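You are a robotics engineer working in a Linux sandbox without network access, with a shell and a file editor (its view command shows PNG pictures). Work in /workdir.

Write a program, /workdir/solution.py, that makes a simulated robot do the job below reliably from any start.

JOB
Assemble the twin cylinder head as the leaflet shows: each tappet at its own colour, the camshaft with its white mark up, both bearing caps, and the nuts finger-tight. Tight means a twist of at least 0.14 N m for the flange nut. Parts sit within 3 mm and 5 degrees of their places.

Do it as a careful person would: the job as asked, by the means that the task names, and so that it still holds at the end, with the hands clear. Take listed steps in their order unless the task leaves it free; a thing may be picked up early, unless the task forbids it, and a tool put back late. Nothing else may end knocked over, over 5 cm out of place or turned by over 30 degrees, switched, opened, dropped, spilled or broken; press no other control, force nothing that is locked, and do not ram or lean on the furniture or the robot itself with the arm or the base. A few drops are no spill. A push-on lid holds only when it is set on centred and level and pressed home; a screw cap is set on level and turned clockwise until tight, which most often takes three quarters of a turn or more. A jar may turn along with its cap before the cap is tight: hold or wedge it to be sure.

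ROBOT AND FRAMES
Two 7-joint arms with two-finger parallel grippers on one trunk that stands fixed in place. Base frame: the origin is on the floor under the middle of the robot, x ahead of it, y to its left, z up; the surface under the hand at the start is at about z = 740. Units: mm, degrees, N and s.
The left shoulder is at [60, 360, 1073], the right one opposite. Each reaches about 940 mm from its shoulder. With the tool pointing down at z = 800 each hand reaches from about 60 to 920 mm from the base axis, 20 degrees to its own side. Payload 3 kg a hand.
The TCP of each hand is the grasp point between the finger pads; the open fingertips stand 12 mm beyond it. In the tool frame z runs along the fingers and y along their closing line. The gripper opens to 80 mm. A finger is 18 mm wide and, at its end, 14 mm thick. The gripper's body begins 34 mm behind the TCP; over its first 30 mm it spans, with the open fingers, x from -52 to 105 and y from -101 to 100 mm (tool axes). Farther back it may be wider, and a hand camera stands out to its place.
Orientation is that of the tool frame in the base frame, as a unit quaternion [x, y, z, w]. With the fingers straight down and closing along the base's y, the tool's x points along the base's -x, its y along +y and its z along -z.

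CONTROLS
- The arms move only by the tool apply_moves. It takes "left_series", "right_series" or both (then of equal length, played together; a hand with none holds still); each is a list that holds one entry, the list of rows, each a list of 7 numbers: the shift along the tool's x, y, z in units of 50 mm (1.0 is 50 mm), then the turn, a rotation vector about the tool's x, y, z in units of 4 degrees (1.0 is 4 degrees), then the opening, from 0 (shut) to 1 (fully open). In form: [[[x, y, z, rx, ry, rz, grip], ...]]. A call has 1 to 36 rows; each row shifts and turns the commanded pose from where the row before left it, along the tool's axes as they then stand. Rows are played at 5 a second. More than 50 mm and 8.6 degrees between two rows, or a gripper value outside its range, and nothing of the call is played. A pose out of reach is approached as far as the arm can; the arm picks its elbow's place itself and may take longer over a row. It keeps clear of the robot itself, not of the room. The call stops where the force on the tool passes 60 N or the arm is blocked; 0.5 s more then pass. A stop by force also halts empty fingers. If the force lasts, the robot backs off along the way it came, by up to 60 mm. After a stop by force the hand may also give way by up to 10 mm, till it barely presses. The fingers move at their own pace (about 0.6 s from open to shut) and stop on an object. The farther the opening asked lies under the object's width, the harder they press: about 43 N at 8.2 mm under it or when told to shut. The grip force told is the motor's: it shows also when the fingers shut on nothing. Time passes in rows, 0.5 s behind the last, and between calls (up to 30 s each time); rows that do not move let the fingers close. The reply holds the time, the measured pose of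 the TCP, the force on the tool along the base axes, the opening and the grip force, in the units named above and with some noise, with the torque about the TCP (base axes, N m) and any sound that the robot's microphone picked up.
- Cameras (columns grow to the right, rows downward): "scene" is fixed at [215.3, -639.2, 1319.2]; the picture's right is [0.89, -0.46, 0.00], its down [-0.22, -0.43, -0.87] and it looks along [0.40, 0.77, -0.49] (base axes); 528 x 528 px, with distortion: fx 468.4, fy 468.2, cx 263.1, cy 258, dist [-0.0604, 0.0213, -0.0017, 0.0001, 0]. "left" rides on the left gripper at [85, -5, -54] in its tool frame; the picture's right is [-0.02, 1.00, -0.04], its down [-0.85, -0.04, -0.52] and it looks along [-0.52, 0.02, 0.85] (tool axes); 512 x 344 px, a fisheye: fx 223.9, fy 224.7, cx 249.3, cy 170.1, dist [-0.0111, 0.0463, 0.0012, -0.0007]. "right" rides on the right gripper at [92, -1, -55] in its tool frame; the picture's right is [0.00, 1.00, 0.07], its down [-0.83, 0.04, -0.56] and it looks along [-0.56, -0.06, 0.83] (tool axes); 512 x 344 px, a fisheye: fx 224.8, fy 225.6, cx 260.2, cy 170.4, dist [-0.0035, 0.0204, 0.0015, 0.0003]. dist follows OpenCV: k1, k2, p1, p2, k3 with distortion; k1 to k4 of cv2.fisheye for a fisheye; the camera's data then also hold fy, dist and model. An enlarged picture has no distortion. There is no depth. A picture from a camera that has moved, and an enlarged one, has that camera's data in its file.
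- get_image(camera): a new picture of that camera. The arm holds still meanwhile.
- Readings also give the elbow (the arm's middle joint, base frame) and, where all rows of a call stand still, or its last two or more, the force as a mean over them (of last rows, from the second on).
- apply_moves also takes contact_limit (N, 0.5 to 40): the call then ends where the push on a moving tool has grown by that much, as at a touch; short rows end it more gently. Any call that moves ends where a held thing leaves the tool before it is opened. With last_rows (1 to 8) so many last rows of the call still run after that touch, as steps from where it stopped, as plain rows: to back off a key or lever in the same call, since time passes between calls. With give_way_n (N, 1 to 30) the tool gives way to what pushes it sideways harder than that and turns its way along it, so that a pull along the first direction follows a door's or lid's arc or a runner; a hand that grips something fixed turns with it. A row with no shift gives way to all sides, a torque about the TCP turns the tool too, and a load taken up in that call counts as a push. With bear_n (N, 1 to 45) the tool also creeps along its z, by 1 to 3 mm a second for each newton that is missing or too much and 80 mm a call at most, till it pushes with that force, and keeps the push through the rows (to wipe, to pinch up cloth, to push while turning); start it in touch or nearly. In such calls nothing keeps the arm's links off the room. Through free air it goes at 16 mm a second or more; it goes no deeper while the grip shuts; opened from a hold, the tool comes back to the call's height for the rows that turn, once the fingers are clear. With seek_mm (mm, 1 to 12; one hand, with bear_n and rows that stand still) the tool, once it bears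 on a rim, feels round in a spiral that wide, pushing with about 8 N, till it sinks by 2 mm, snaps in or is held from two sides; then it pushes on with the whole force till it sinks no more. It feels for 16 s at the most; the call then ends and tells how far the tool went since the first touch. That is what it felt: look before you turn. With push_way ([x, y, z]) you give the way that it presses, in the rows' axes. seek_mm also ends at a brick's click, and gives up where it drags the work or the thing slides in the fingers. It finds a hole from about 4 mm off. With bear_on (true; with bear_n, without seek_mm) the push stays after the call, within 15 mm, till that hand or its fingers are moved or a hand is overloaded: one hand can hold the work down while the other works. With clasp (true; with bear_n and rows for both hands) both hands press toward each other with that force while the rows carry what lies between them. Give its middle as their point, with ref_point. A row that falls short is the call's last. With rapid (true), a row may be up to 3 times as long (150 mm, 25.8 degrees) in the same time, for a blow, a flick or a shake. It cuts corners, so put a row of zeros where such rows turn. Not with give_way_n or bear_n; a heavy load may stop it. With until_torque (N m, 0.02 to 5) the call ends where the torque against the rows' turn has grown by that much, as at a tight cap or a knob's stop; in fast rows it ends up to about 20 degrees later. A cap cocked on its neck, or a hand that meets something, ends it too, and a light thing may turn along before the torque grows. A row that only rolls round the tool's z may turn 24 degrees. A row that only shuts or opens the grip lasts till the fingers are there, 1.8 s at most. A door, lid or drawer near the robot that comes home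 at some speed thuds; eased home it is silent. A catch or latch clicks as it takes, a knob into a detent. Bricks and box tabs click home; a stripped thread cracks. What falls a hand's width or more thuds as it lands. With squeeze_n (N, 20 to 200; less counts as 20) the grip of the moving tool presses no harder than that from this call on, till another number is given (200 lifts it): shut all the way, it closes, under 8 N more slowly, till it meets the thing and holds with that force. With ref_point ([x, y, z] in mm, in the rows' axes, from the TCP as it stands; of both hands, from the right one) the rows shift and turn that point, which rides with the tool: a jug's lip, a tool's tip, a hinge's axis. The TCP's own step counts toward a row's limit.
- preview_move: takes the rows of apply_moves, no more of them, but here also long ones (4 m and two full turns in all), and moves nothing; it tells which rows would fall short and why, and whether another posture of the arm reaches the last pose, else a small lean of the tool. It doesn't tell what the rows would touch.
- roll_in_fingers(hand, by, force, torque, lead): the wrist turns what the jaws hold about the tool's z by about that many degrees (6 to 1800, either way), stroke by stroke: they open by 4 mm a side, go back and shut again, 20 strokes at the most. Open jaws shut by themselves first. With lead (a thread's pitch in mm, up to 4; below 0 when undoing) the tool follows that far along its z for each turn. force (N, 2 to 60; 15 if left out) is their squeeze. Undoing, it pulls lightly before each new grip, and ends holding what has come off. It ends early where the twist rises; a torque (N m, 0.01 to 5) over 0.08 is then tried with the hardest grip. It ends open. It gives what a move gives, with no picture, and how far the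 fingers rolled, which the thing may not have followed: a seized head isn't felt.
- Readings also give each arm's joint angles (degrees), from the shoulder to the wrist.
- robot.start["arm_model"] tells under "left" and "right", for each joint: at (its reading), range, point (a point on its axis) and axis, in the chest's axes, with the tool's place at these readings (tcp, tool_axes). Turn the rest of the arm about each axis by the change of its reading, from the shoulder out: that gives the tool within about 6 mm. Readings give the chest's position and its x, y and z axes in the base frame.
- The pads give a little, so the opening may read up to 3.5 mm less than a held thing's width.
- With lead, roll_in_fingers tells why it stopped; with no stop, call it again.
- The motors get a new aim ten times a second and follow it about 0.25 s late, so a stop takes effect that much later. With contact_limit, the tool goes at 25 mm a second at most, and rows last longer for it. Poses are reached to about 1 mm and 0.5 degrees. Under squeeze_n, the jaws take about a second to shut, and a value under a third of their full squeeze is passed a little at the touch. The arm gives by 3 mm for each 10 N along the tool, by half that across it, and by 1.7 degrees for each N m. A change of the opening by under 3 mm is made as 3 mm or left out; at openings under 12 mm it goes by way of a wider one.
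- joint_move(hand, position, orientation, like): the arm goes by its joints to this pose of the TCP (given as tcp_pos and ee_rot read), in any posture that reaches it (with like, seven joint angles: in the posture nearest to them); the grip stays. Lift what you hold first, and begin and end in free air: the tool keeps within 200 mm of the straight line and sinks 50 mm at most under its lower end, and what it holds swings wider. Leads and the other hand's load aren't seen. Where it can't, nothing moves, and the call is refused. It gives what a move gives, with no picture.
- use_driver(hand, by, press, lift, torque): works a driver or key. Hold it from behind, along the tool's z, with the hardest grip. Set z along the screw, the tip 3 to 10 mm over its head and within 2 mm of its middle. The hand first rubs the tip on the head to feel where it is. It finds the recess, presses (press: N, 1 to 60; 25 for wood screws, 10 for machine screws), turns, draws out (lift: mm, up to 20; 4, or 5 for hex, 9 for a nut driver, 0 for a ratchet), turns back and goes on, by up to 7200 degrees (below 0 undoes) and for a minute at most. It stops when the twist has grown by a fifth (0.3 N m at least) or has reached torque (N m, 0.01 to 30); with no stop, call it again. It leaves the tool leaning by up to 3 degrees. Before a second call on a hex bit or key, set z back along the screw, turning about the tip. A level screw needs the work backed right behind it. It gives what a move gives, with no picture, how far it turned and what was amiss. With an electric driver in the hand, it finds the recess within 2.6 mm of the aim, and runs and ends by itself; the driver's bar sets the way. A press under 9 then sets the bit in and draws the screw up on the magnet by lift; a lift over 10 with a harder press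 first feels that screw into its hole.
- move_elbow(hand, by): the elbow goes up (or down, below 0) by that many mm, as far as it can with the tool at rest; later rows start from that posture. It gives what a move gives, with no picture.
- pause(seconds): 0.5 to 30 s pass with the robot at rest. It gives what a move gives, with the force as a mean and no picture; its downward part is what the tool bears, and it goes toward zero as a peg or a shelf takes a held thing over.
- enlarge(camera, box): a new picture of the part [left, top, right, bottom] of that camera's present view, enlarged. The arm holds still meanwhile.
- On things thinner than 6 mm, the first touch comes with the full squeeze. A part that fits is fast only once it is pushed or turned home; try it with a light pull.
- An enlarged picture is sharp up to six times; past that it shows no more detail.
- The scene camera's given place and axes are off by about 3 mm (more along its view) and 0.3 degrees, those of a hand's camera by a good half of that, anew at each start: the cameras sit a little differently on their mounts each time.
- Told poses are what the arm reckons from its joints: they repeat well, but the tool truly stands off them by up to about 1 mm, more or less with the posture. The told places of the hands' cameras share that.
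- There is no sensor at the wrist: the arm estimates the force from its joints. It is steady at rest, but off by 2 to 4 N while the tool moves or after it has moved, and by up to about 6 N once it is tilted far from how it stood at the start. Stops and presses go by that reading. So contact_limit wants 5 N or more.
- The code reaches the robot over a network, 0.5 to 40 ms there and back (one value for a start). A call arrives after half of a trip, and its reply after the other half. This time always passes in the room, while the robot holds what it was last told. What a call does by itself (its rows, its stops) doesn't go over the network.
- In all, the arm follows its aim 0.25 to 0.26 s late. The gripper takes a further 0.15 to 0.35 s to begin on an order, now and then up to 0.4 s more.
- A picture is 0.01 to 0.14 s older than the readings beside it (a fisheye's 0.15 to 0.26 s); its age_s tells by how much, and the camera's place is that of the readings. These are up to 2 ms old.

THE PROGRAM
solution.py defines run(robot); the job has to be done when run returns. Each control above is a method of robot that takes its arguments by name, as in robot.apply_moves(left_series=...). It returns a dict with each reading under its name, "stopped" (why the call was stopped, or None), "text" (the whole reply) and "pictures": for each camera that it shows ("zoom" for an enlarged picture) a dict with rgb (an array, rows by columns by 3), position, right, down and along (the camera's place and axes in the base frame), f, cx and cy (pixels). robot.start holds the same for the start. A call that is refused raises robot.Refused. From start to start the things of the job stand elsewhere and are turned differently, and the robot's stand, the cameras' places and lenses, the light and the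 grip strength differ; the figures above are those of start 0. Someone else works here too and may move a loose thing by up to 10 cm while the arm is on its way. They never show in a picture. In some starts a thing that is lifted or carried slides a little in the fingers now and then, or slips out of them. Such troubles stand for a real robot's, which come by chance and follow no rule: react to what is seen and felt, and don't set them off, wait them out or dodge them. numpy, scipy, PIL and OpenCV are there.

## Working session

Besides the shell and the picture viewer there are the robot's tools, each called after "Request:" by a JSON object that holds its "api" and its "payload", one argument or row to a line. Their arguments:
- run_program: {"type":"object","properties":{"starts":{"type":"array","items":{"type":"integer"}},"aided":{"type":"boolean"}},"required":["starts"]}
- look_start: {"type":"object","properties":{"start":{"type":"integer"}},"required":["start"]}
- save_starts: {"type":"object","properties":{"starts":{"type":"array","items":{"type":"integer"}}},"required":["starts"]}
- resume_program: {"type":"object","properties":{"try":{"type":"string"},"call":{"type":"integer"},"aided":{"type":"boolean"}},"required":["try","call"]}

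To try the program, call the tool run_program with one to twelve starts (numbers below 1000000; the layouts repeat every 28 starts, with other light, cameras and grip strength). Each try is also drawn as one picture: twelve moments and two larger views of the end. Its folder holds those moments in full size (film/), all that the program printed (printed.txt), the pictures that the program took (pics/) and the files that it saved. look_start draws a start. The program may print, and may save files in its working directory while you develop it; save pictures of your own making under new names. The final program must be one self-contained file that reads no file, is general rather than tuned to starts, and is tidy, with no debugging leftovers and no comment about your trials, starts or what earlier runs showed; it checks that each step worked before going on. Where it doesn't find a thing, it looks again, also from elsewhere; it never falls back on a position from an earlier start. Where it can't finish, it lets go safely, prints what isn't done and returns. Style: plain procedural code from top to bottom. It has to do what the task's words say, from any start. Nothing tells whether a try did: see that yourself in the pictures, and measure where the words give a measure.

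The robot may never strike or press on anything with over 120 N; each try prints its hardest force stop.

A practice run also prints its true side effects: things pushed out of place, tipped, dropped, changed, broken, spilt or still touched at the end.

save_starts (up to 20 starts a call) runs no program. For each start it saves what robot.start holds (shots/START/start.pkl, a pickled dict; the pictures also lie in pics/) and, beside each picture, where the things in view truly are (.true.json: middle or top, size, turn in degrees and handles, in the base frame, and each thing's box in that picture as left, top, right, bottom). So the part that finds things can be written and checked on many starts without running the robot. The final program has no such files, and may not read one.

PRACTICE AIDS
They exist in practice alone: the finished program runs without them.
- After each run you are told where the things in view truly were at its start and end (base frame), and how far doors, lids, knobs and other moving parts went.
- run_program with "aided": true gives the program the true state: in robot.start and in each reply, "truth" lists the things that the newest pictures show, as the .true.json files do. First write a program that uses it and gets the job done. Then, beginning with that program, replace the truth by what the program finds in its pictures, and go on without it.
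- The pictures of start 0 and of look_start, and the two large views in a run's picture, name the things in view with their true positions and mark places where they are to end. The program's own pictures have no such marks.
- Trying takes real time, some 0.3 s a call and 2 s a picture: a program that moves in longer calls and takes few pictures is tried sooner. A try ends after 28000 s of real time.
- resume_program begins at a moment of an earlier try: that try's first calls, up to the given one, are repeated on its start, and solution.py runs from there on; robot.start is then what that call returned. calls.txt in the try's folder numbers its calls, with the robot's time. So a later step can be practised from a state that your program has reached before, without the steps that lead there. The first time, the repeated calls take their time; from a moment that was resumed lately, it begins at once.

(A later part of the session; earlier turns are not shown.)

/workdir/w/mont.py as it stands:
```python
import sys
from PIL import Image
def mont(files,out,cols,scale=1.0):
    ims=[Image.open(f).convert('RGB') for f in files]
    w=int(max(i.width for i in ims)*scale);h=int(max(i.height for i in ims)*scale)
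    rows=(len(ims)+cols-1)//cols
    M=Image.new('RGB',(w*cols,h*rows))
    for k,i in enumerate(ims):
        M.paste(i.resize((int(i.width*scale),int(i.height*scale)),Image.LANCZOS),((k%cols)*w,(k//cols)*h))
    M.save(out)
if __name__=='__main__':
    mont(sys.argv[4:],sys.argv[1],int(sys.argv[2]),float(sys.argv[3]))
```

View /workdir/w/m.png

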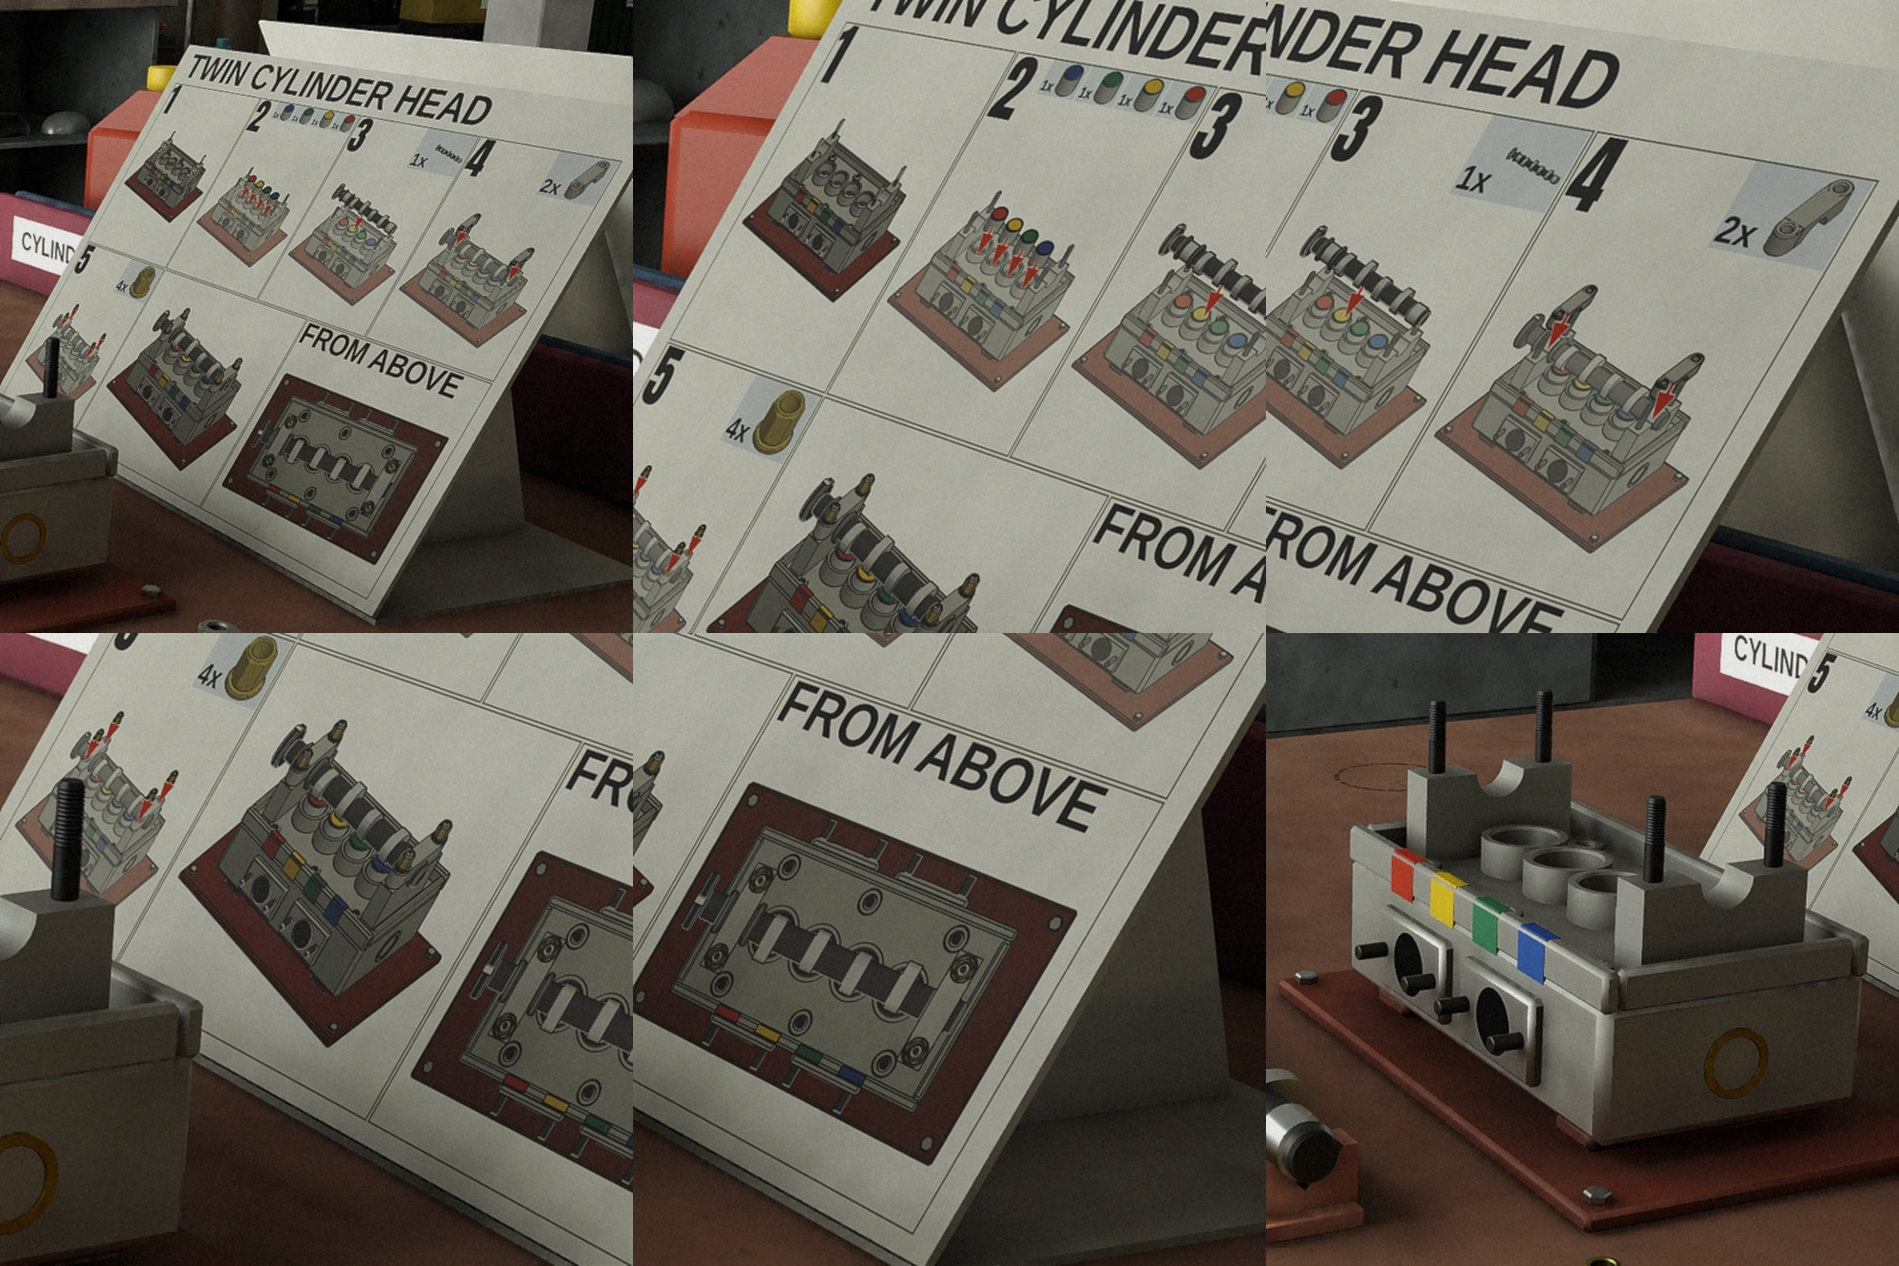

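View /workdir/w/m2.png

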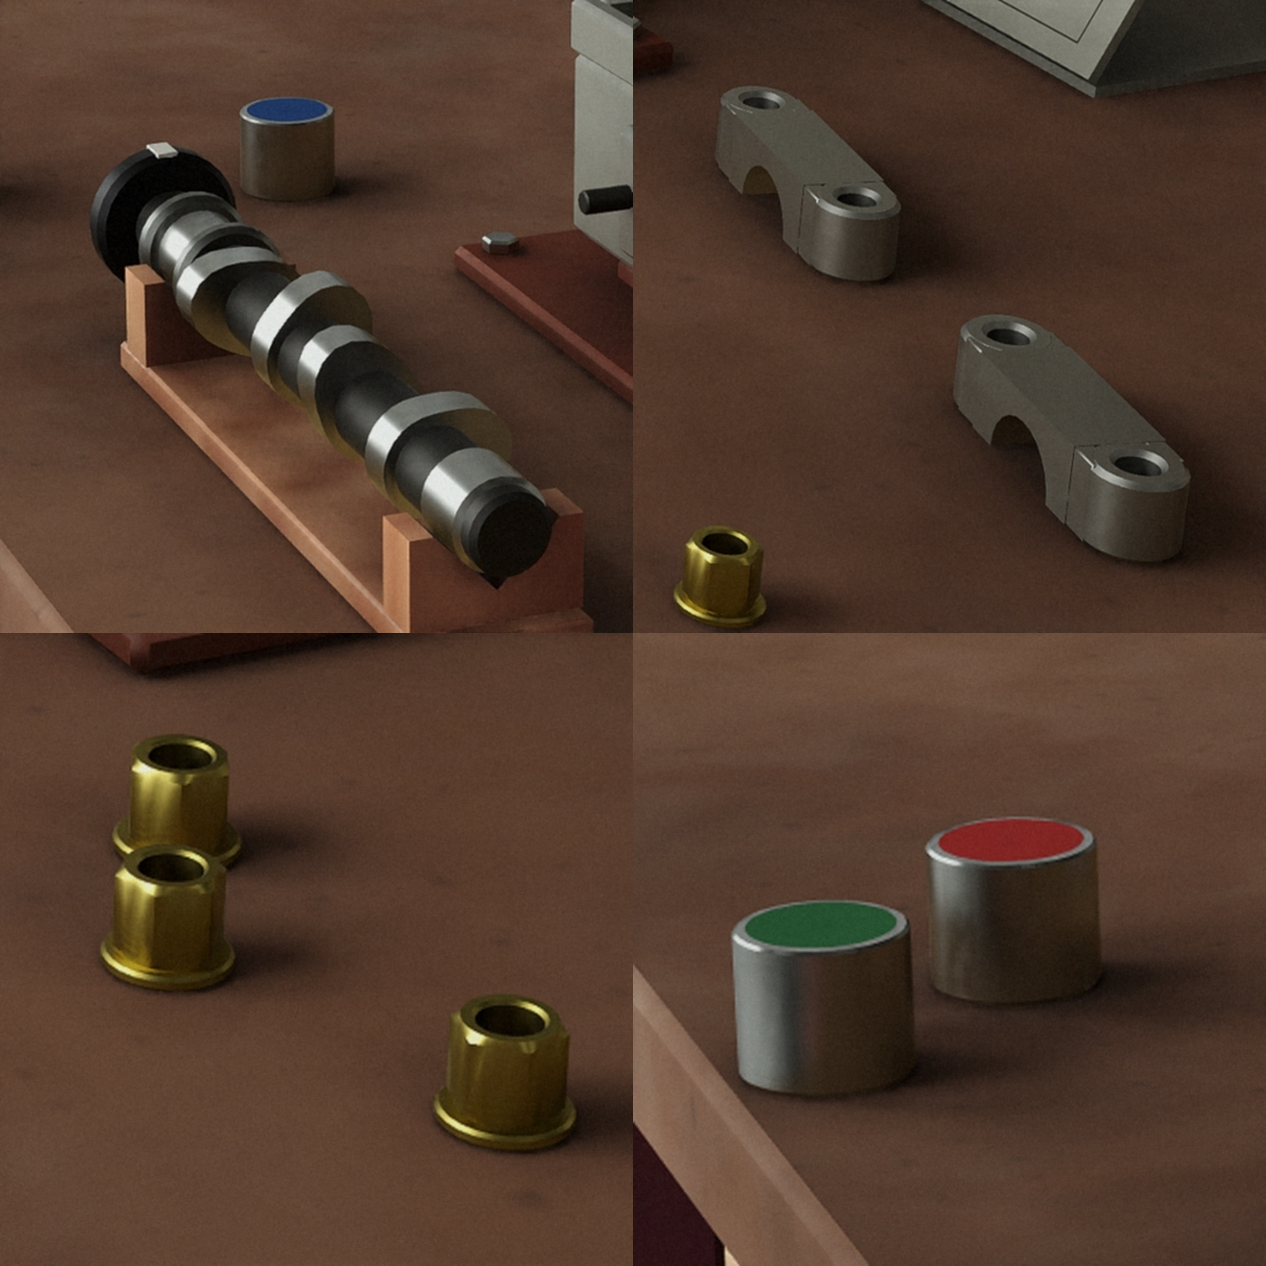

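View /workdir/runs/003_start1/film.png

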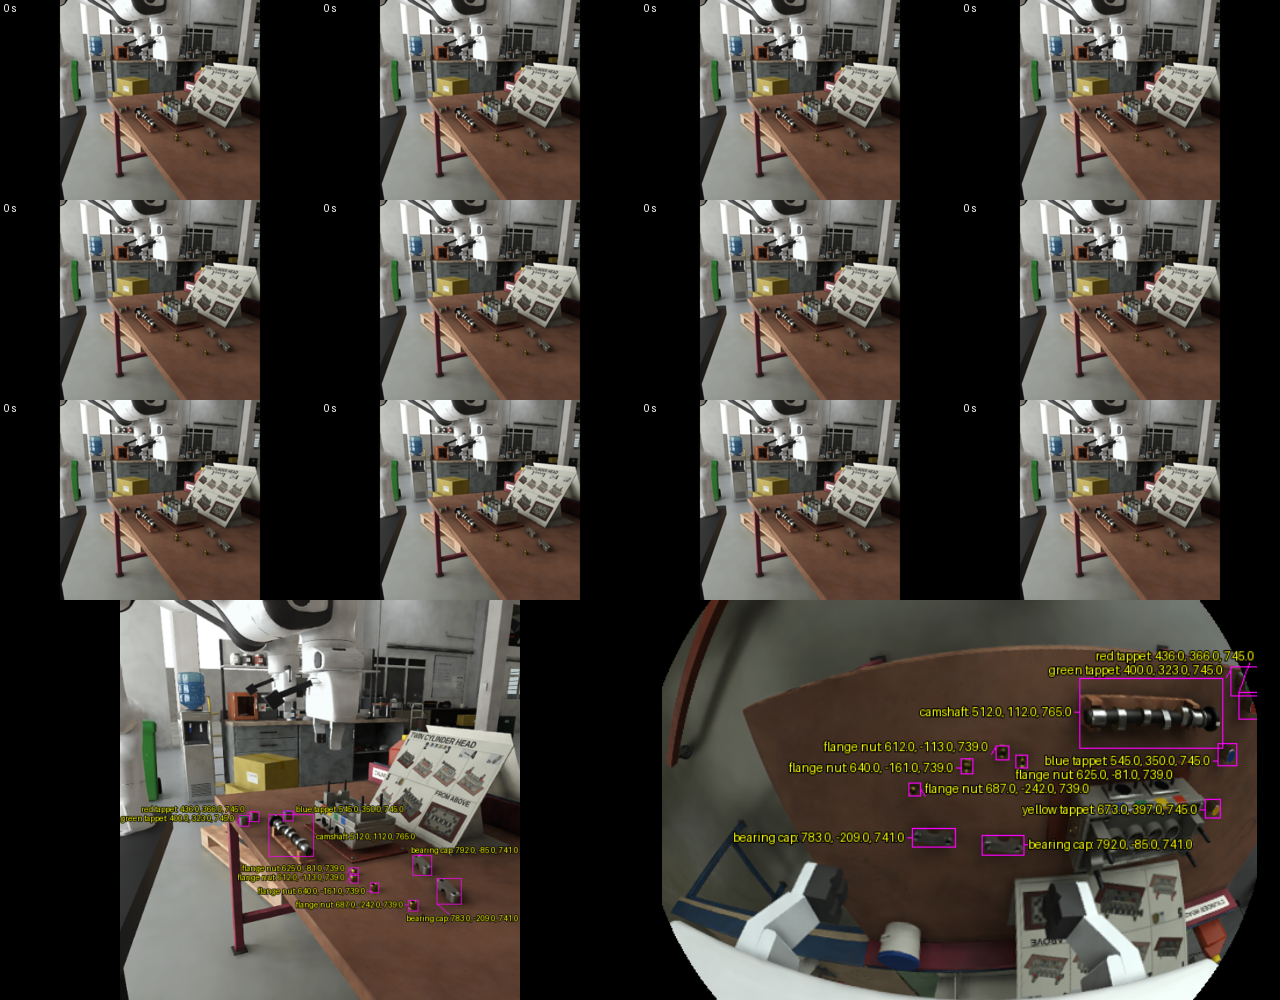

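Request:
{"api": "save_starts", "payload": {
  "starts": [28,29,30,31,32,33,34,35,36,37,38,39,40,41,56,57,58,59,60,61]
}}

```text
shots/28: start.pkl, pics/000_scene.true.json, pics/000_right.true.json, pics/000_left.true.json
shots/29: start.pkl, pics/000_scene.true.json, pics/000_right.true.json, pics/000_left.true.json
shots/30: start.pkl, pics/000_scene.true.json, pics/000_right.true.json, pics/000_left.true.json
shots/31: start.pkl, pics/000_scene.true.json, pics/000_right.true.json, pics/000_left.true.json
shots/32: start.pkl, pics/000_scene.true.json, pics/000_right.true.json, pics/000_left.true.json
shots/33: start.pkl, pics/000_scene.true.json, pics/000_right.true.json, pics/000_left.true.json
shots/34: start.pkl, pics/000_scene.true.json, pics/000_right.true.json, pics/000_left.true.json
shots/35: start.pkl, pics/000_scene.true.json, pics/000_right.true.json, pics/000_left.true.json
shots/36: start.pkl, pics/000_scene.true.json, pics/000_right.true.json, pics/000_left.true.json
shots/37: start.pkl, pics/000_scene.true.json, pics/000_right.true.json, pics/000_left.true.json
shots/38: start.pkl, pics/000_scene.true.json, pics/000_right.true.json, pics/000_left.true.json
shots/39: start.pkl, pics/000_scene.true.json, pics/000_right.true.json, pics/000_left.true.json
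shots/40: start.pkl, pics/000_scene.true.json, pics/000_right.true.json, pics/000_left.true.json
shots/41: start.pkl, pics/000_scene.true.json, pics/000_right.true.json, pics/000_left.true.json
shots/56: start.pkl, pics/000_scene.true.json, pics/000_right.true.json, pics/000_left.true.json
shots/57: start.pkl, pics/000_scene.true.json, pics/000_right.true.json, pics/000_left.true.json
shots/58: start.pkl, pics/000_scene.true.json, pics/000_right.true.json, pics/000_left.true.json
shots/59: start.pkl, pics/000_scene.true.json, pics/000_right.true.json, pics/000_left.true.json
shots/60: start.pkl, pics/000_scene.true.json, pics/000_right.true.json, pics/000_left.true.json
shots/61: start.pkl, pics/000_scene.true.json, pics/000_right.true.json, pics/000_left.true.json
```

```bash
cd /workdir; cat > w/truth.py <<'E'
import json,glob,pickle
def truth(s):
    T={}
    for f in glob.glob(f'/workdir/shots/{s}/pics/*.true.json'):
        for t in json.load(open(f))['things']:
            T[(t['name'],tuple(t['centre']))]=t
    return list(T.values())
if __name__=='__main__':
    import os
    for s in sorted(map(int,os.listdir('shots')),key=lambda s:(s%28,s)):
        T=truth(s)
        o=f'{s:3d} n={len(T)} '
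        for t in T:
            if t['name']=='camshaft': o+=f"CAM {[int(v) for v in t['centre']]} {int(t['size'][0])} y{t['yaw']:.0f} t{t['tilt']} z{t['foot_top_z']} "
        o+='tab %d '%T[0]['foot_top_z'][0]
        for k in ('tappet','cap','nut'):
            o+=k[0].upper()+':'+' '.join('%d,%d%s'%(t['centre'][0],t['centre'][1],'' if t['tilt']==0 else '!t%d'%t['tilt']) for t in T if t['name'].endswith(k))+' '
        print(o)
E
python3 w/truth.py
```

```text
  0 n=11 CAM [493, 134, 775] 263 y-95 t0 z[753.0, 797.0] tab 740 T:542,429 489,509 624,403 566,330 C:656,-123 662,-261 N:445,-126 449,-187 512,-41 547,-198 
 28 n=11 CAM [493, 134, 775] 263 y-95 t0 z[753.0, 797.0] tab 740 T:542,429 489,508 624,403 566,330 C:655,-123 662,-261 N:445,-126 449,-187 512,-41 547,-198 
 56 n=11 CAM [493, 134, 775] 263 y-95 t0 z[753.0, 797.0] tab 740 T:542,429 489,508 624,403 566,330 C:655,-123 662,-261 N:445,-126 449,-187 512,-41 547,-198 
  1 n=11 CAM [512, 112, 765] 251 y-79 t0 z[744.0, 786.0] tab 732 T:436,366 673,397 400,323 545,350 C:792,-85 783,-209 N:612,-113 640,-161 625,-81 687,-242 
 29 n=11 CAM [512, 112, 765] 251 y-79 t0 z[744.0, 786.0] tab 732 T:436,366 673,397 400,323 545,350 C:792,-85 783,-209 N:612,-113 640,-161 625,-81 687,-242 
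 57 n=11 CAM [512, 112, 765] 251 y-79 t0 z[744.0, 786.0] tab 732 T:436,366 673,397 400,323 545,350 C:792,-85 783,-209 N:612,-113 640,-161 625,-81 687,-242 
  2 n=11 CAM [407, 30, 758] 239 y92 t9 z[727.0, 789.0] tab 739 T:608,292 556,342 446,369 532,195 C:625,-283 559,-389 N:378,-185 392,-376 601,-225 369,-248 
 30 n=11 CAM [407, 31, 758] 239 y92 t6 z[728.0, 788.0] tab 739 T:608,292 556,342 446,369 532,195 C:625,-283 559,-389 N:378,-185 392,-376 601,-225 369,-248 
 58 n=11 CAM [407, 29, 758] 239 y92 t8 z[728.0, 789.0] tab 739 T:608,292 556,342 447,369 532,195 C:625,-283 559,-389 N:378,-185 392,-376 601,-225 369,-248 
  3 n=11 CAM [550, 166, 777] 234 y-90 t0 z[758.0, 797.0] tab 747 T:534,418 618,474 634,417 593,548 C:697,-41 571,-40 N:705,-123 621,-178 619,-48 745,-159 
 31 n=12 CAM [550, 167, 777] 234 y-89 t0 z[758.0, 797.0] tab 747 T:533,418 618,475 633,417 593,548 C:697,-41 571,-39 N:705,-123 622,-178 619,-48 745,-159 
 59 n=12 CAM [550, 166, 777] 234 y-90 t0 z[758.0, 797.0] tab 747 T:534,418 618,474 634,417 593,548 C:697,-41 571,-40 N:705,-123 621,-178 619,-48 745,-159 
  4 n=12 CAM [338, -19, 769] 257 y-95 t0 z[747.0, 790.0] tab 735 T:446,315 399,47 511,170 440,173 C:648,-156 578,-307 N:412,-253 430,-299 331,-304 482,-328 
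 32 n=12 CAM [338, -19, 769] 257 y-95 t0 z[747.0, 790.0] tab 735 T:446,315 399,47 511,170 440,173 C:648,-156 578,-307 N:412,-253 430,-299 331,-304 482,-328 
 60 n=12 CAM [338, -19, 769] 257 y-95 t0 z[747.0, 790.0] tab 735 T:446,315 399,47 511,170 440,173 C:648,-156 578,-307 N:413,-253 430,-299 331,-304 482,-327 
  5 n=11 CAM [399, -58, 767] 267 y-97 t0 z[744.0, 789.0] tab 732 T:500,197 624,120 570,198 379,214 C:574,-330 495,-452 N:433,-193 309,-325 330,-246 379,-264 
 33 n=12 CAM [399, -58, 767] 267 y-97 t0 z[744.0, 789.0] tab 732 T:500,197 624,120 570,198 379,214 C:574,-330 495,-452 N:433,-193 309,-325 330,-246 379,-264 
 61 n=12 CAM [399, -58, 767] 267 y-97 t0 z[744.0, 789.0] tab 732 T:500,197 624,120 571,198 380,214 C:574,-330 495,-452 N:433,-194 308,-325 330,-246 379,-264 
  6 n=11 CAM [469, -277, 772] 252 y-121 t0 z[751.0, 793.0] tab 739 T:780,-272 569,-9 791,-195 644,-62 C:398,-475 469,-644 N:297,-478 291,-588 544,-589 469,-605 
 34 n=11 CAM [469, -277, 772] 252 y-121 t0 z[751.0, 793.0] tab 739 T:780,-272 569,-9 791,-195 644,-62 C:398,-475 469,-644 N:297,-478 291,-588 544,-589 469,-605 
  7 n=11 CAM [544, 23, 766] 273 y-95 t0 z[743.0, 789.0] tab 730 T:747,303 664,363 587,248 520,221 C:782,-264 528,-358 N:498,-235 609,-405 671,-278 622,-340 
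 35 n=11 CAM [544, 23, 766] 273 y-95 t0 z[743.0, 789.0] tab 730 T:747,303 664,363 587,248 520,221 C:782,-264 528,-358 N:498,-235 609,-405 671,-279 622,-340 
  8 n=12 CAM [406, 125, 773] 246 y-87 t0 z[753.0, 794.0] tab 741 T:474,258 588,324 499,339 344,280 C:587,-67 588,-208 N:364,-3 566,-317 466,-26 420,-94 
 36 n=12 CAM [406, 125, 773] 246 y-87 t0 z[753.0, 794.0] tab 741 T:474,258 588,324 499,339 344,280 C:587,-67 588,-208 N:364,-3 566,-317 466,-26 420,-94 
  9 n=11 CAM [503, 235, 765] 245 y-77 t0 z[745.0, 786.0] tab 733 T:656,565 557,436 423,512 410,453 C:609,81 712,-12 N:482,60 512,-3 580,-19 525,-144 
 37 n=11 CAM [503, 236, 765] 245 y-77 t0 z[745.0, 786.0] tab 733 T:655,565 557,436 423,512 410,453 C:609,81 712,-12 N:482,60 512,-3 580,-19 525,-144 
 10 n=11 CAM [550, 158, 764] 244 y-76 t0 z[743.0, 784.0] tab 732 T:554,349 450,335 649,387 485,430 C:668,-9 815,-201 N:721,-155 547,-78 522,12 677,-117 
 38 n=11 CAM [550, 158, 764] 244 y-76 t0 z[743.0, 784.0] tab 732 T:554,349 449,336 649,387 485,431 C:668,-9 815,-201 N:721,-155 547,-78 522,13 677,-116 
 11 n=12 CAM [424, 245, 766] 233 y-77 t0 z[746.0, 785.0] tab 735 T:524,570 467,392 391,526 299,614 C:684,93 747,4 N:491,32 442,-23 494,162 613,-12 
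 39 n=11 CAM [424, 245, 766] 233 y-77 t0 z[746.0, 785.0] tab 735 T:524,570 467,392 391,526 299,614 C:684,93 747,4 N:491,32 442,-23 494,162 613,-12 
 12 n=12 CAM [440, 58, 779] 247 y-90 t0 z[758.0, 799.0] tab 747 T:474,358 400,287 443,271 614,357 C:693,-176 696,-244 N:422,-154 499,-136 588,-245 460,-213 
 40 n=11 CAM [440, 58, 779] 247 y-90 t0 z[758.0, 799.0] tab 747 T:474,358 400,287 443,271 614,357 C:693,-176 696,-244 N:422,-154 499,-136 588,-245 460,-213 
 13 n=11 CAM [513, 92, 778] 234 y-89 t0 z[758.0, 797.0] tab 747 T:667,328 573,332 539,519 484,288 C:877,-140 767,-288 N:473,-80 461,-117 593,-115 634,-363 
 41 n=12 CAM [514, 92, 778] 234 y-89 t0 z[758.0, 797.0] tab 747 T:667,327 573,332 540,519 484,287 C:877,-140 767,-288 N:473,-80 461,-117 593,-116 633,-364 
```

```bash
cd /workdir; cat > solution.py <<'E'
import numpy as np, cv2
def proj(p,X):
    d=np.asarray(X,float)-p['position']
    c=np.array([d@p['right'],d@p['down'],d@p['along']])
    x,y=c[0]/c[2],c[1]/c[2]
    r=np.hypot(x,y)
    if p.get('model')=='fisheye':
        t=np.arctan(r);k=p['dist'];s=t*(1+k[0]*t**2+k[1]*t**4+k[2]*t**6+k[3]*t**8)/r
    else:
        k=p['dist'];s=1+k[0]*r*r+k[1]*r**4
    return p['cx']+p['f']*x*s,p['cy']+p['fy']*y*s
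def run(robot):
    T=robot.start['truth']
    c=[t for t in T if t['name']=='camshaft'][0]
    print([t for t in T if t['name'].split()[-1] not in('tappet','cap','nut')])
    for cam,h in (('scene',55),('left',70),('right',70)):
        u,v=proj(robot.start['pictures'][cam],c['centre'])
        try:
            r=robot.enlarge(camera=cam,box=[int(u-h),int(v-h),int(u+h),int(v+h)])
            print([int(u-h),int(v-h),int(u+h),int(v+h)],r['text'],{k:v for k,v in r['pictures']['zoom'].items() if k!='rgb'}, r['pictures']['zoom']['rgb'].shape)
        except robot.Refused as e: print(e)
E
```

```text
(no output)
```

Request:
{"api": "run_program", "payload": {
  "starts": [2,4],
  "aided": true
}}

```text
start 2: the program ran to its end; ended at 0 s after 3 calls; force stops 0; side effects: none; picture: runs/005_start2/film.png
truly, at the start (base frame, mm): red tappet middle [608.0, 292.0, 751.0], turned 65.0 degrees; yellow tappet middle [556.0, 342.0, 751.0], turned -142.0 degrees; green tappet middle [446.0, 369.0, 751.0], turned -105.0 degrees; blue tappet middle [532.0, 195.0, 751.0], turned 31.0 degrees; camshaft middle [407.0, 30.0, 758.0], turned 92.0 degrees; bearing cap middle [625.0, -283.0, 747.0], turned -50.0 degrees; bearing cap middle [559.0, -389.0, 747.0], turned -94.0 degrees; flange nut middle [378.0, -185.0, 746.0], turned 95.0 degrees; flange nut middle [392.0, -376.0, 746.0], turned -54.0 degrees; flange nut middle [601.0, -225.0, 746.0], turned -11.0 degrees; flange nut middle [369.0, -248.0, 746.0], turned 164.0 degrees
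truly, at the end (base frame, mm): red tappet middle [608.0, 292.0, 751.0], turned 65.0 degrees; yellow tappet middle [556.0, 342.0, 751.0], turned -142.0 degrees; green tappet middle [446.0, 369.0, 751.0], turned -105.0 degrees; blue tappet middle [532.0, 195.0, 751.0], turned 31.0 degrees; camshaft middle [407.0, 30.0, 758.0], turned 92.0 degrees; bearing cap middle [625.0, -283.0, 747.0], turned -50.0 degrees; bearing cap middle [559.0, -389.0, 747.0], turned -94.0 degrees; flange nut middle [378.0, -185.0, 746.0], turned 95.0 degrees; flange nut middle [392.0, -376.0, 746.0], turned -54.0 degrees; flange nut middle [601.0, -225.0, 746.0], turned -11.0 degrees; flange nut middle [369.0, -248.0, 746.0], turned 164.0 degrees
[{'name': 'camshaft', 'centre': [407.0, 30.0, 758.0], 'size': [239.0, 40.0, 40.0], 'yaw': 92.0, 'tilt': 9, 'foot_top_z': [727.0, 789.0]}]
[123, 255, 233, 365] 4.80 times; it has an f, cx and cy of its own {'position': array([  72. , -839.1, 1160.5]), 'right': array([ 0.8519, -0.5238,  0.    ]), 'down': array([-0.1696, -0.2759, -0.9461]), 'along': array([ 0.4955,  0.806 , -0.3238]), 'f': 2409.2, 'cx': 678.2, 'cy': 61.6, 'age_s': 0.034} (528, 528, 3)
-76 is not a number from 0 to 344
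[349, 28, 489, 168] 1.06 times; it has an f, cx and cy of its own {'position': array([ 368.2, -312.1, 1196.9]), 'right': array([-0.0451,  0.9955, -0.0829]), 'down': array([0.8479, 0.0821, 0.5238]), 'along': array([ 0.5282, -0.0466, -0.8478]), 'f': 243.3, 'cx': -9.9, 'cy': 521.6, 'age_s': 0.178} (512, 512, 3)

start 4: the program ran to its end; ended at 0 s after 3 calls; force stops 0; side effects: none; picture: runs/005_start4/film.png
truly, at the start (base frame, mm): red tappet middle [446.0, 315.0, 748.0], turned -48.0 degrees; yellow tappet middle [399.0, 47.0, 748.0], turned 114.0 degrees; green tappet middle [511.0, 170.0, 748.0], turned -72.0 degrees; blue tappet middle [440.0, 173.0, 748.0], turned 15.0 degrees; camshaft middle [338.0, -19.0, 769.0], turned -95.0 degrees; bearing cap middle [648.0, -156.0, 744.0], turned -168.0 degrees; bearing cap middle [578.0, -307.0, 744.0], turned 167.0 degrees; flange nut middle [412.0, -253.0, 742.0], turned 57.0 degrees; flange nut middle [430.0, -299.0, 742.0], turned 140.0 degrees; flange nut middle [331.0, -304.0, 742.0], turned 34.0 degrees; flange nut middle [482.0, -328.0, 742.0], turned 178.0 degrees; leaflet middle [808.0, -228.0, 869.0], turned -102.0 degrees
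truly, at the end (base frame, mm): red tappet middle [446.0, 315.0, 748.0], turned -48.0 degrees; yellow tappet middle [399.0, 47.0, 748.0], turned 114.0 degrees; green tappet middle [511.0, 170.0, 748.0], turned -72.0 degrees; blue tappet middle [440.0, 173.0, 748.0], turned 15.0 degrees; camshaft middle [338.0, -19.0, 769.0], turned -95.0 degrees; bearing cap middle [648.0, -156.0, 744.0], turned -168.0 degrees; bearing cap middle [578.0, -307.0, 744.0], turned 167.0 degrees; flange nut middle [412.0, -253.0, 742.0], turned 57.0 degrees; flange nut middle [430.0, -299.0, 742.0], turned 140.0 degrees; flange nut middle [331.0, -304.0, 742.0], turned 34.0 degrees; flange nut middle [482.0, -328.0, 742.0], turned 178.0 degrees; leaflet middle [808.0, -228.0, 869.0], turned -102.0 degrees
[{'name': 'camshaft', 'centre': [338.0, -19.0, 769.0], 'size': [257.0, 43.0, 43.0], 'yaw': -95.0, 'tilt': 0, 'foot_top_z': [747.0, 790.0]}, {'name': 'leaflet', 'centre': [808.0, -228.0, 869.0], 'size': [424.0, 194.0, 268.0], 'yaw': -102.0, 'tilt': 0, 'foot_top_z': [735.0, 1003.0]}]
[112, 276, 222, 386] 4.78 times; it has an f, cx and cy of its own {'position': array([ 190.5, -814.1, 1302.8]), 'right': array([ 0.9245, -0.3812,  0.    ]), 'down': array([-0.1806, -0.4381, -0.8806]), 'along': array([ 0.3357,  0.8141, -0.4739]), 'f': 2522.6, 'cx': 710.2, 'cy': 13.4, 'age_s': 0.084} (528, 528, 3)
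-159 is not a number from 0 to 344
-69 is not a number from 0 to 344
```

```bash
cd /workdir; python3 w/mont.py w/m.png 3 1.0 runs/005_start2/pics/*zoom.png runs/005_start4/pics/*zoom.png
```

```text
(no output)
```

View /workdir/w/m.png

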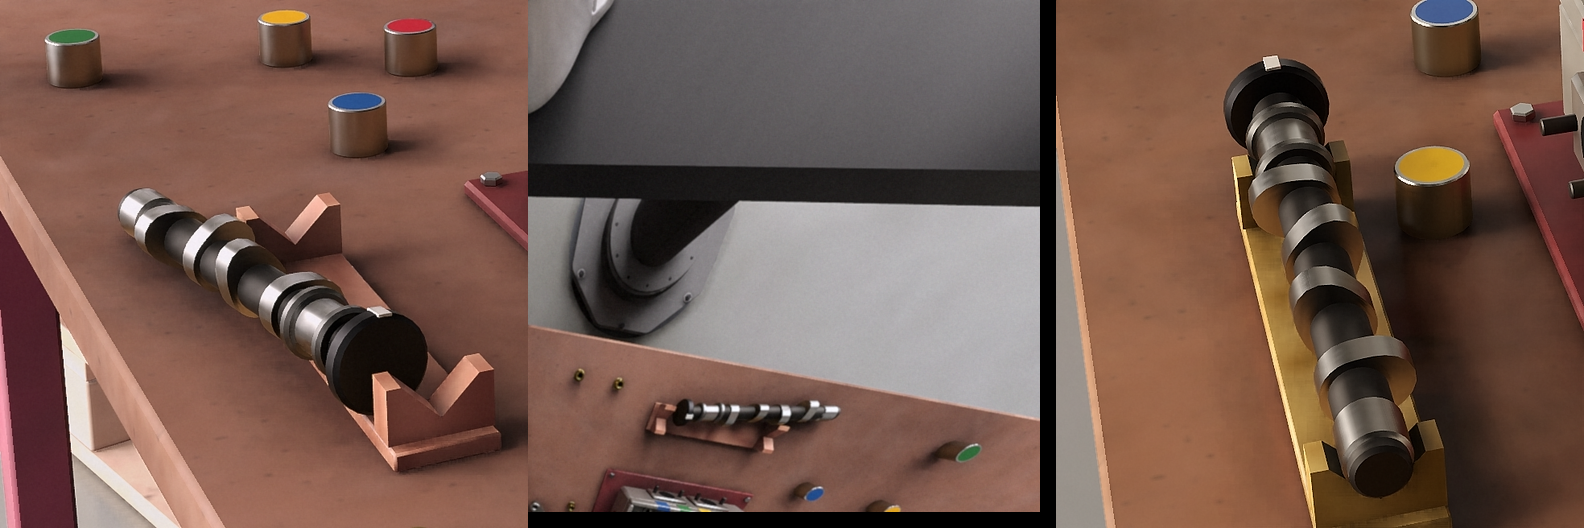

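```bash
cd /workdir; cat > w/base.py <<'E'
import numpy as np, cv2, time
from scipy.spatial.transform import Rotation as Rot
def proj(p,X):
    d=np.asarray(X,float)-p['position']
    c=np.stack([d@p['right'],d@p['down'],d@p['along']],-1)
    if p.get('model')=='fisheye':
        r=np.hypot(c[...,0],c[...,1])+1e-9
        t=np.arctan2(r,c[...,2]);k=p['dist'];s=t*(1+k[0]*t**2+k[1]*t**4+k[2]*t**6+k[3]*t**8)/r
        x,y=c[...,0]*s,c[...,1]*s
    else:
        x,y=c[...,0]/c[...,2],c[...,1]/c[...,2]
        if 'dist' in p:
            r2=x*x+y*y;k=p['dist'];s=1+k[0]*r2+k[1]*r2**2
            x,y=x*s+2*k[2]*x*y+k[3]*(r2+2*x*x),y*s+k[2]*(r2+2*y*y)+2*k[3]*x*y
    return np.stack([p['cx']+p['f']*x,p['cy']+p.get('fy',p['f'])*y],-1)
S={}
def keep(r):
    S.update({k:v for k,v in r.items() if k not in('pictures',)});return r
def pose(h): return np.array(S[h+'_tcp_pos']),Rot.from_quat(S[h+'_ee_rot']).as_matrix()
def down(yaw=0,pitch=0,roll=0):
    return Rot.from_euler('ZYX',[yaw,pitch,roll],degrees=True).as_matrix()@np.diag([-1.,1,-1])
GRIP={'left':1,'right':1}
def rows_to(p0,R0,p,R,g,step=40,turn=8):
    rv=Rot.from_matrix(R0.T@R).as_rotvec()
    n=int(max(1,np.ceil(np.linalg.norm(p-p0)/step),np.ceil(np.degrees(np.linalg.norm(rv))/turn)))
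    rows=[]
    for i in range(n):
        Ri=R0@Rot.from_rotvec(rv*i/n).as_matrix()
        rows.append([*(Ri.T@(p-p0)/n/50),*(np.degrees(rv)/n/4),g])
    return [[float(v) for v in r] for r in rows]
def go(robot,h,p,R=None,g=None,step=40,still=0,**kw):
    p0,R0=pose(h);p=np.asarray(p,float)
    if R is None:R=R0
    if g is not None: GRIP[h]=g/80
    rows=rows_to(p0,R0,p,R,GRIP[h],step)+[[0,0,0,0,0,0,GRIP[h]]]*still
    for i in range(0,len(rows),36):
        r=keep(robot.apply_moves(**{h+'_series':[rows[i:i+36]]},**kw))
        if r['stopped']:break
    q,Q=pose(h)
    print(f"t={S['time_s']} {h} to {p.round(1)} err {(q-p).round(1)} rot {np.degrees(Rot.from_matrix(Q@R.T).as_rotvec()).round(2)} F {S[h+'_contact_force']} gap {S[h+'_finger_gap']} {S[h+'_finger_force']} stop {r['stopped']}")
    return r
def zoom(robot,cam,pic,X,rad):
    X=np.asarray(X,float)
    d=np.random.RandomState(0).randn(200,3);d/=np.linalg.norm(d,axis=1)[:,None]
    uv=proj(pic,X+d*rad);H,W=pic['rgb'].shape[:2]
    lo=np.clip(uv.min(0),0,[W-9,H-9]);hi=np.clip(uv.max(0),lo+8,[W,H])
    r=robot.enlarge(camera=cam,box=[int(v) for v in (*lo,*hi)])
    return r['pictures']['zoom']
E
cat w/base.py > solution.py; cat >> solution.py <<'E'
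def run(robot):
    keep(robot.start)
    H=np.array([690,140,820.])
    t=time.time()
    r=go(robot,'right',[450,-350,1050],down())
    print(r['text'],list(r['pictures']),type(r['pictures']),time.time()-t)
    for p,yaw,pitch in (([720,140,1000],10,20),([620,130,980],10,0),([740,220,990],10,20),([760,60,990],10,20),([690,190,980],-60,0),([690,90,980],70,0)):
        r=go(robot,'left',p,down(yaw,pitch),still=2)
        print(time.time()-t)
        pic=robot.get_image(camera='left')['pictures']['left']
        print(time.time()-t)
        zoom(robot,'left',pic,H,110)
        print(time.time()-t)
E
```

```text
(no output)
```

Request:
{"api": "run_program", "payload": {
  "starts": [1],
  "aided": true
}}

```text
start 1: the program ran to its end; ended at 17 s after 19 calls; force stops 0; side effects: none; picture: runs/006_start1/film.png
truly, at the start (base frame, mm): red tappet middle [436.0, 366.0, 745.0], turned 84.0 degrees; yellow tappet middle [673.0, 397.0, 745.0], turned -89.0 degrees; green tappet middle [400.0, 323.0, 745.0], turned -118.0 degrees; blue tappet middle [545.0, 350.0, 745.0], turned 39.0 degrees; camshaft middle [512.0, 112.0, 765.0], turned -79.0 degrees; bearing cap middle [792.0, -85.0, 741.0], turned 174.0 degrees; bearing cap middle [783.0, -209.0, 741.0], turned 175.0 degrees; flange nut middle [612.0, -113.0, 739.0], turned 25.0 degrees; flange nut middle [640.0, -161.0, 739.0], turned -3.0 degrees; flange nut middle [625.0, -81.0, 739.0], turned 162.0 degrees; flange nut middle [687.0, -242.0, 739.0], turned -168.0 degrees
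truly, at the end (base frame, mm): red tappet middle [436.0, 366.0, 745.0], turned 84.0 degrees; yellow tappet middle [673.0, 397.0, 745.0], turned -89.0 degrees; green tappet middle [400.0, 323.0, 745.0], turned -118.0 degrees; blue tappet middle [545.0, 350.0, 745.0], turned 39.0 degrees; camshaft middle [512.0, 112.0, 765.0], turned -79.0 degrees; bearing cap middle [792.0, -85.0, 741.0], turned 174.0 degrees; bearing cap middle [783.0, -209.0, 741.0], turned 175.0 degrees; flange nut middle [612.0, -113.0, 739.0], turned 25.0 degrees; flange nut middle [640.0, -161.0, 739.0], turned -3.0 degrees; flange nut middle [625.0, -81.0, 739.0], turned 162.0 degrees; flange nut middle [687.0, -242.0, 739.0], turned -168.0 degrees; leaflet middle [973.0, 193.0, 871.0], turned -83.0 degrees
t=1.5 right to [ 450. -350. 1050.] err [-0.1  0.1 -0.3] rot [ 0.23 -0.23  0.  ] F [1.8, 0.8, -1.8] gap 79.9 0.0 stop None
time_s: 1.5
left_tcp_pos: [528.2, 289.3, 1075.0]
left_ee_rot: [0.0, 1.0, 0.0, 0.0]
left_contact_force: [0.2, -0.2, -0.7]
left_wrist_torque: [-0.11, 0.02, 0.2]
left_finger_gap: 79.9
left_finger_force: 0.0
left_joint angles: [2.4, -12.8, 5.9, 132.2, 1.5, 60.6, 7.4]
left_elbow: [70.1, 351.0, 1398.9]
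right_tcp_pos: [449.9, -349.9, 1049.7]
right_ee_rot: [0.0, 1.0, 0.002, 0.002]
right_contact_force: [1.8, 0.8, -1.8]
right_wrist_torque: [0.09, 0.48, 0.1]
right_finger_gap: 79.9
right_finger_force: 0.0
right_joint angles: [7.1, -26.6, -5.5, 148.9, -2.7, 57.5, 3.7]
right_elbow: [-6.0, -375.7, 1392.1]
right joints allow a turn about the tool's z of: [170.0, -260.0]
chest position: [0.1, 0.2, 1073.1]
chest axes: [[1.0, -0.0001, -0.0002], [0.0001, 1.0, -0.0002], [0.0002, 0.0002, 1.0]] [] <class 'dict'> 0.7466311454772949
t=3.9 left to [ 720.  140. 1000.] err [ 0.1 -0.5  0.6] rot [ 0.25 -0.09 -0.02] F [-1.2, -0.8, -1.5] gap 79.9 0.0 stop None
1.7852225303649902
2.4408483505249023
2.995929718017578
t=5.5 left to [620. 130. 980.] err [-0.7  0.7 -0.1] rot [-0.58  0.06  0.1 ] F [1.0, -0.1, 0.5] gap 79.9 0.2 stop None
3.745331048965454
4.49956488609314
5.075688600540161
t=7.2 left to [740. 220. 990.] err [ 1.1 -0.8  0.6] rot [ 0.33 -0.08 -0.27] F [-1.2, 0.1, -2.0] gap 79.9 0.0 stop None
5.929132461547852
6.459097146987915
6.97616171836853
t=9.3 left to [760.  60. 990.] err [-9.9 74.2 -0.3] rot [ 0.32  0.03 -0.27] F [-0.5, -0.1, -0.9] gap 79.9 0.1 stop None
7.943899154663086
8.464309930801392
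8.97130537033081
t=13.0 left to [690. 190. 980.] err [ 0.  -1.2  0. ] rot [-0.2   0.11  0.41] F [-0.3, -0.4, -0.4] gap 79.9 0.1 stop None
10.500473022460938
11.277748584747314
11.82671332359314
t=17.4 left to [690.  90. 980.] err [ 0.1 -0.4 -0.1] rot [ 0.04 -0.25 -0.11] F [0.1, 1.0, 0.3] gap 79.9 0.1 stop None
13.78907585144043
14.38515830039978
14.923538446426392
```

```bash
cd /workdir; ls runs/006_start1/pics/*.png; python3 w/mont.py w/m.png 3 1.2 runs/006_start1/pics/*zoom.png;  python3 w/mont.py w/m2.png 3 1 $(ls runs/006_start1/pics/*left.png | tail -6)
```

```text
runs/006_start1/pics/000_left.png
runs/006_start1/pics/000_right.png
runs/006_start1/pics/000_scene.png
runs/006_start1/pics/003_left.png
runs/006_start1/pics/004_zoom.png
runs/006_start1/pics/007_left.png
runs/006_start1/pics/008_zoom.png
runs/006_start1/pics/010_left.png
runs/006_start1/pics/011_zoom.png
runs/006_start1/pics/013_left.png
runs/006_start1/pics/014_zoom.png
runs/006_start1/pics/017_left.png
runs/006_start1/pics/018_zoom.png
runs/006_start1/pics/020_left.png
runs/006_start1/pics/021_zoom.png
```

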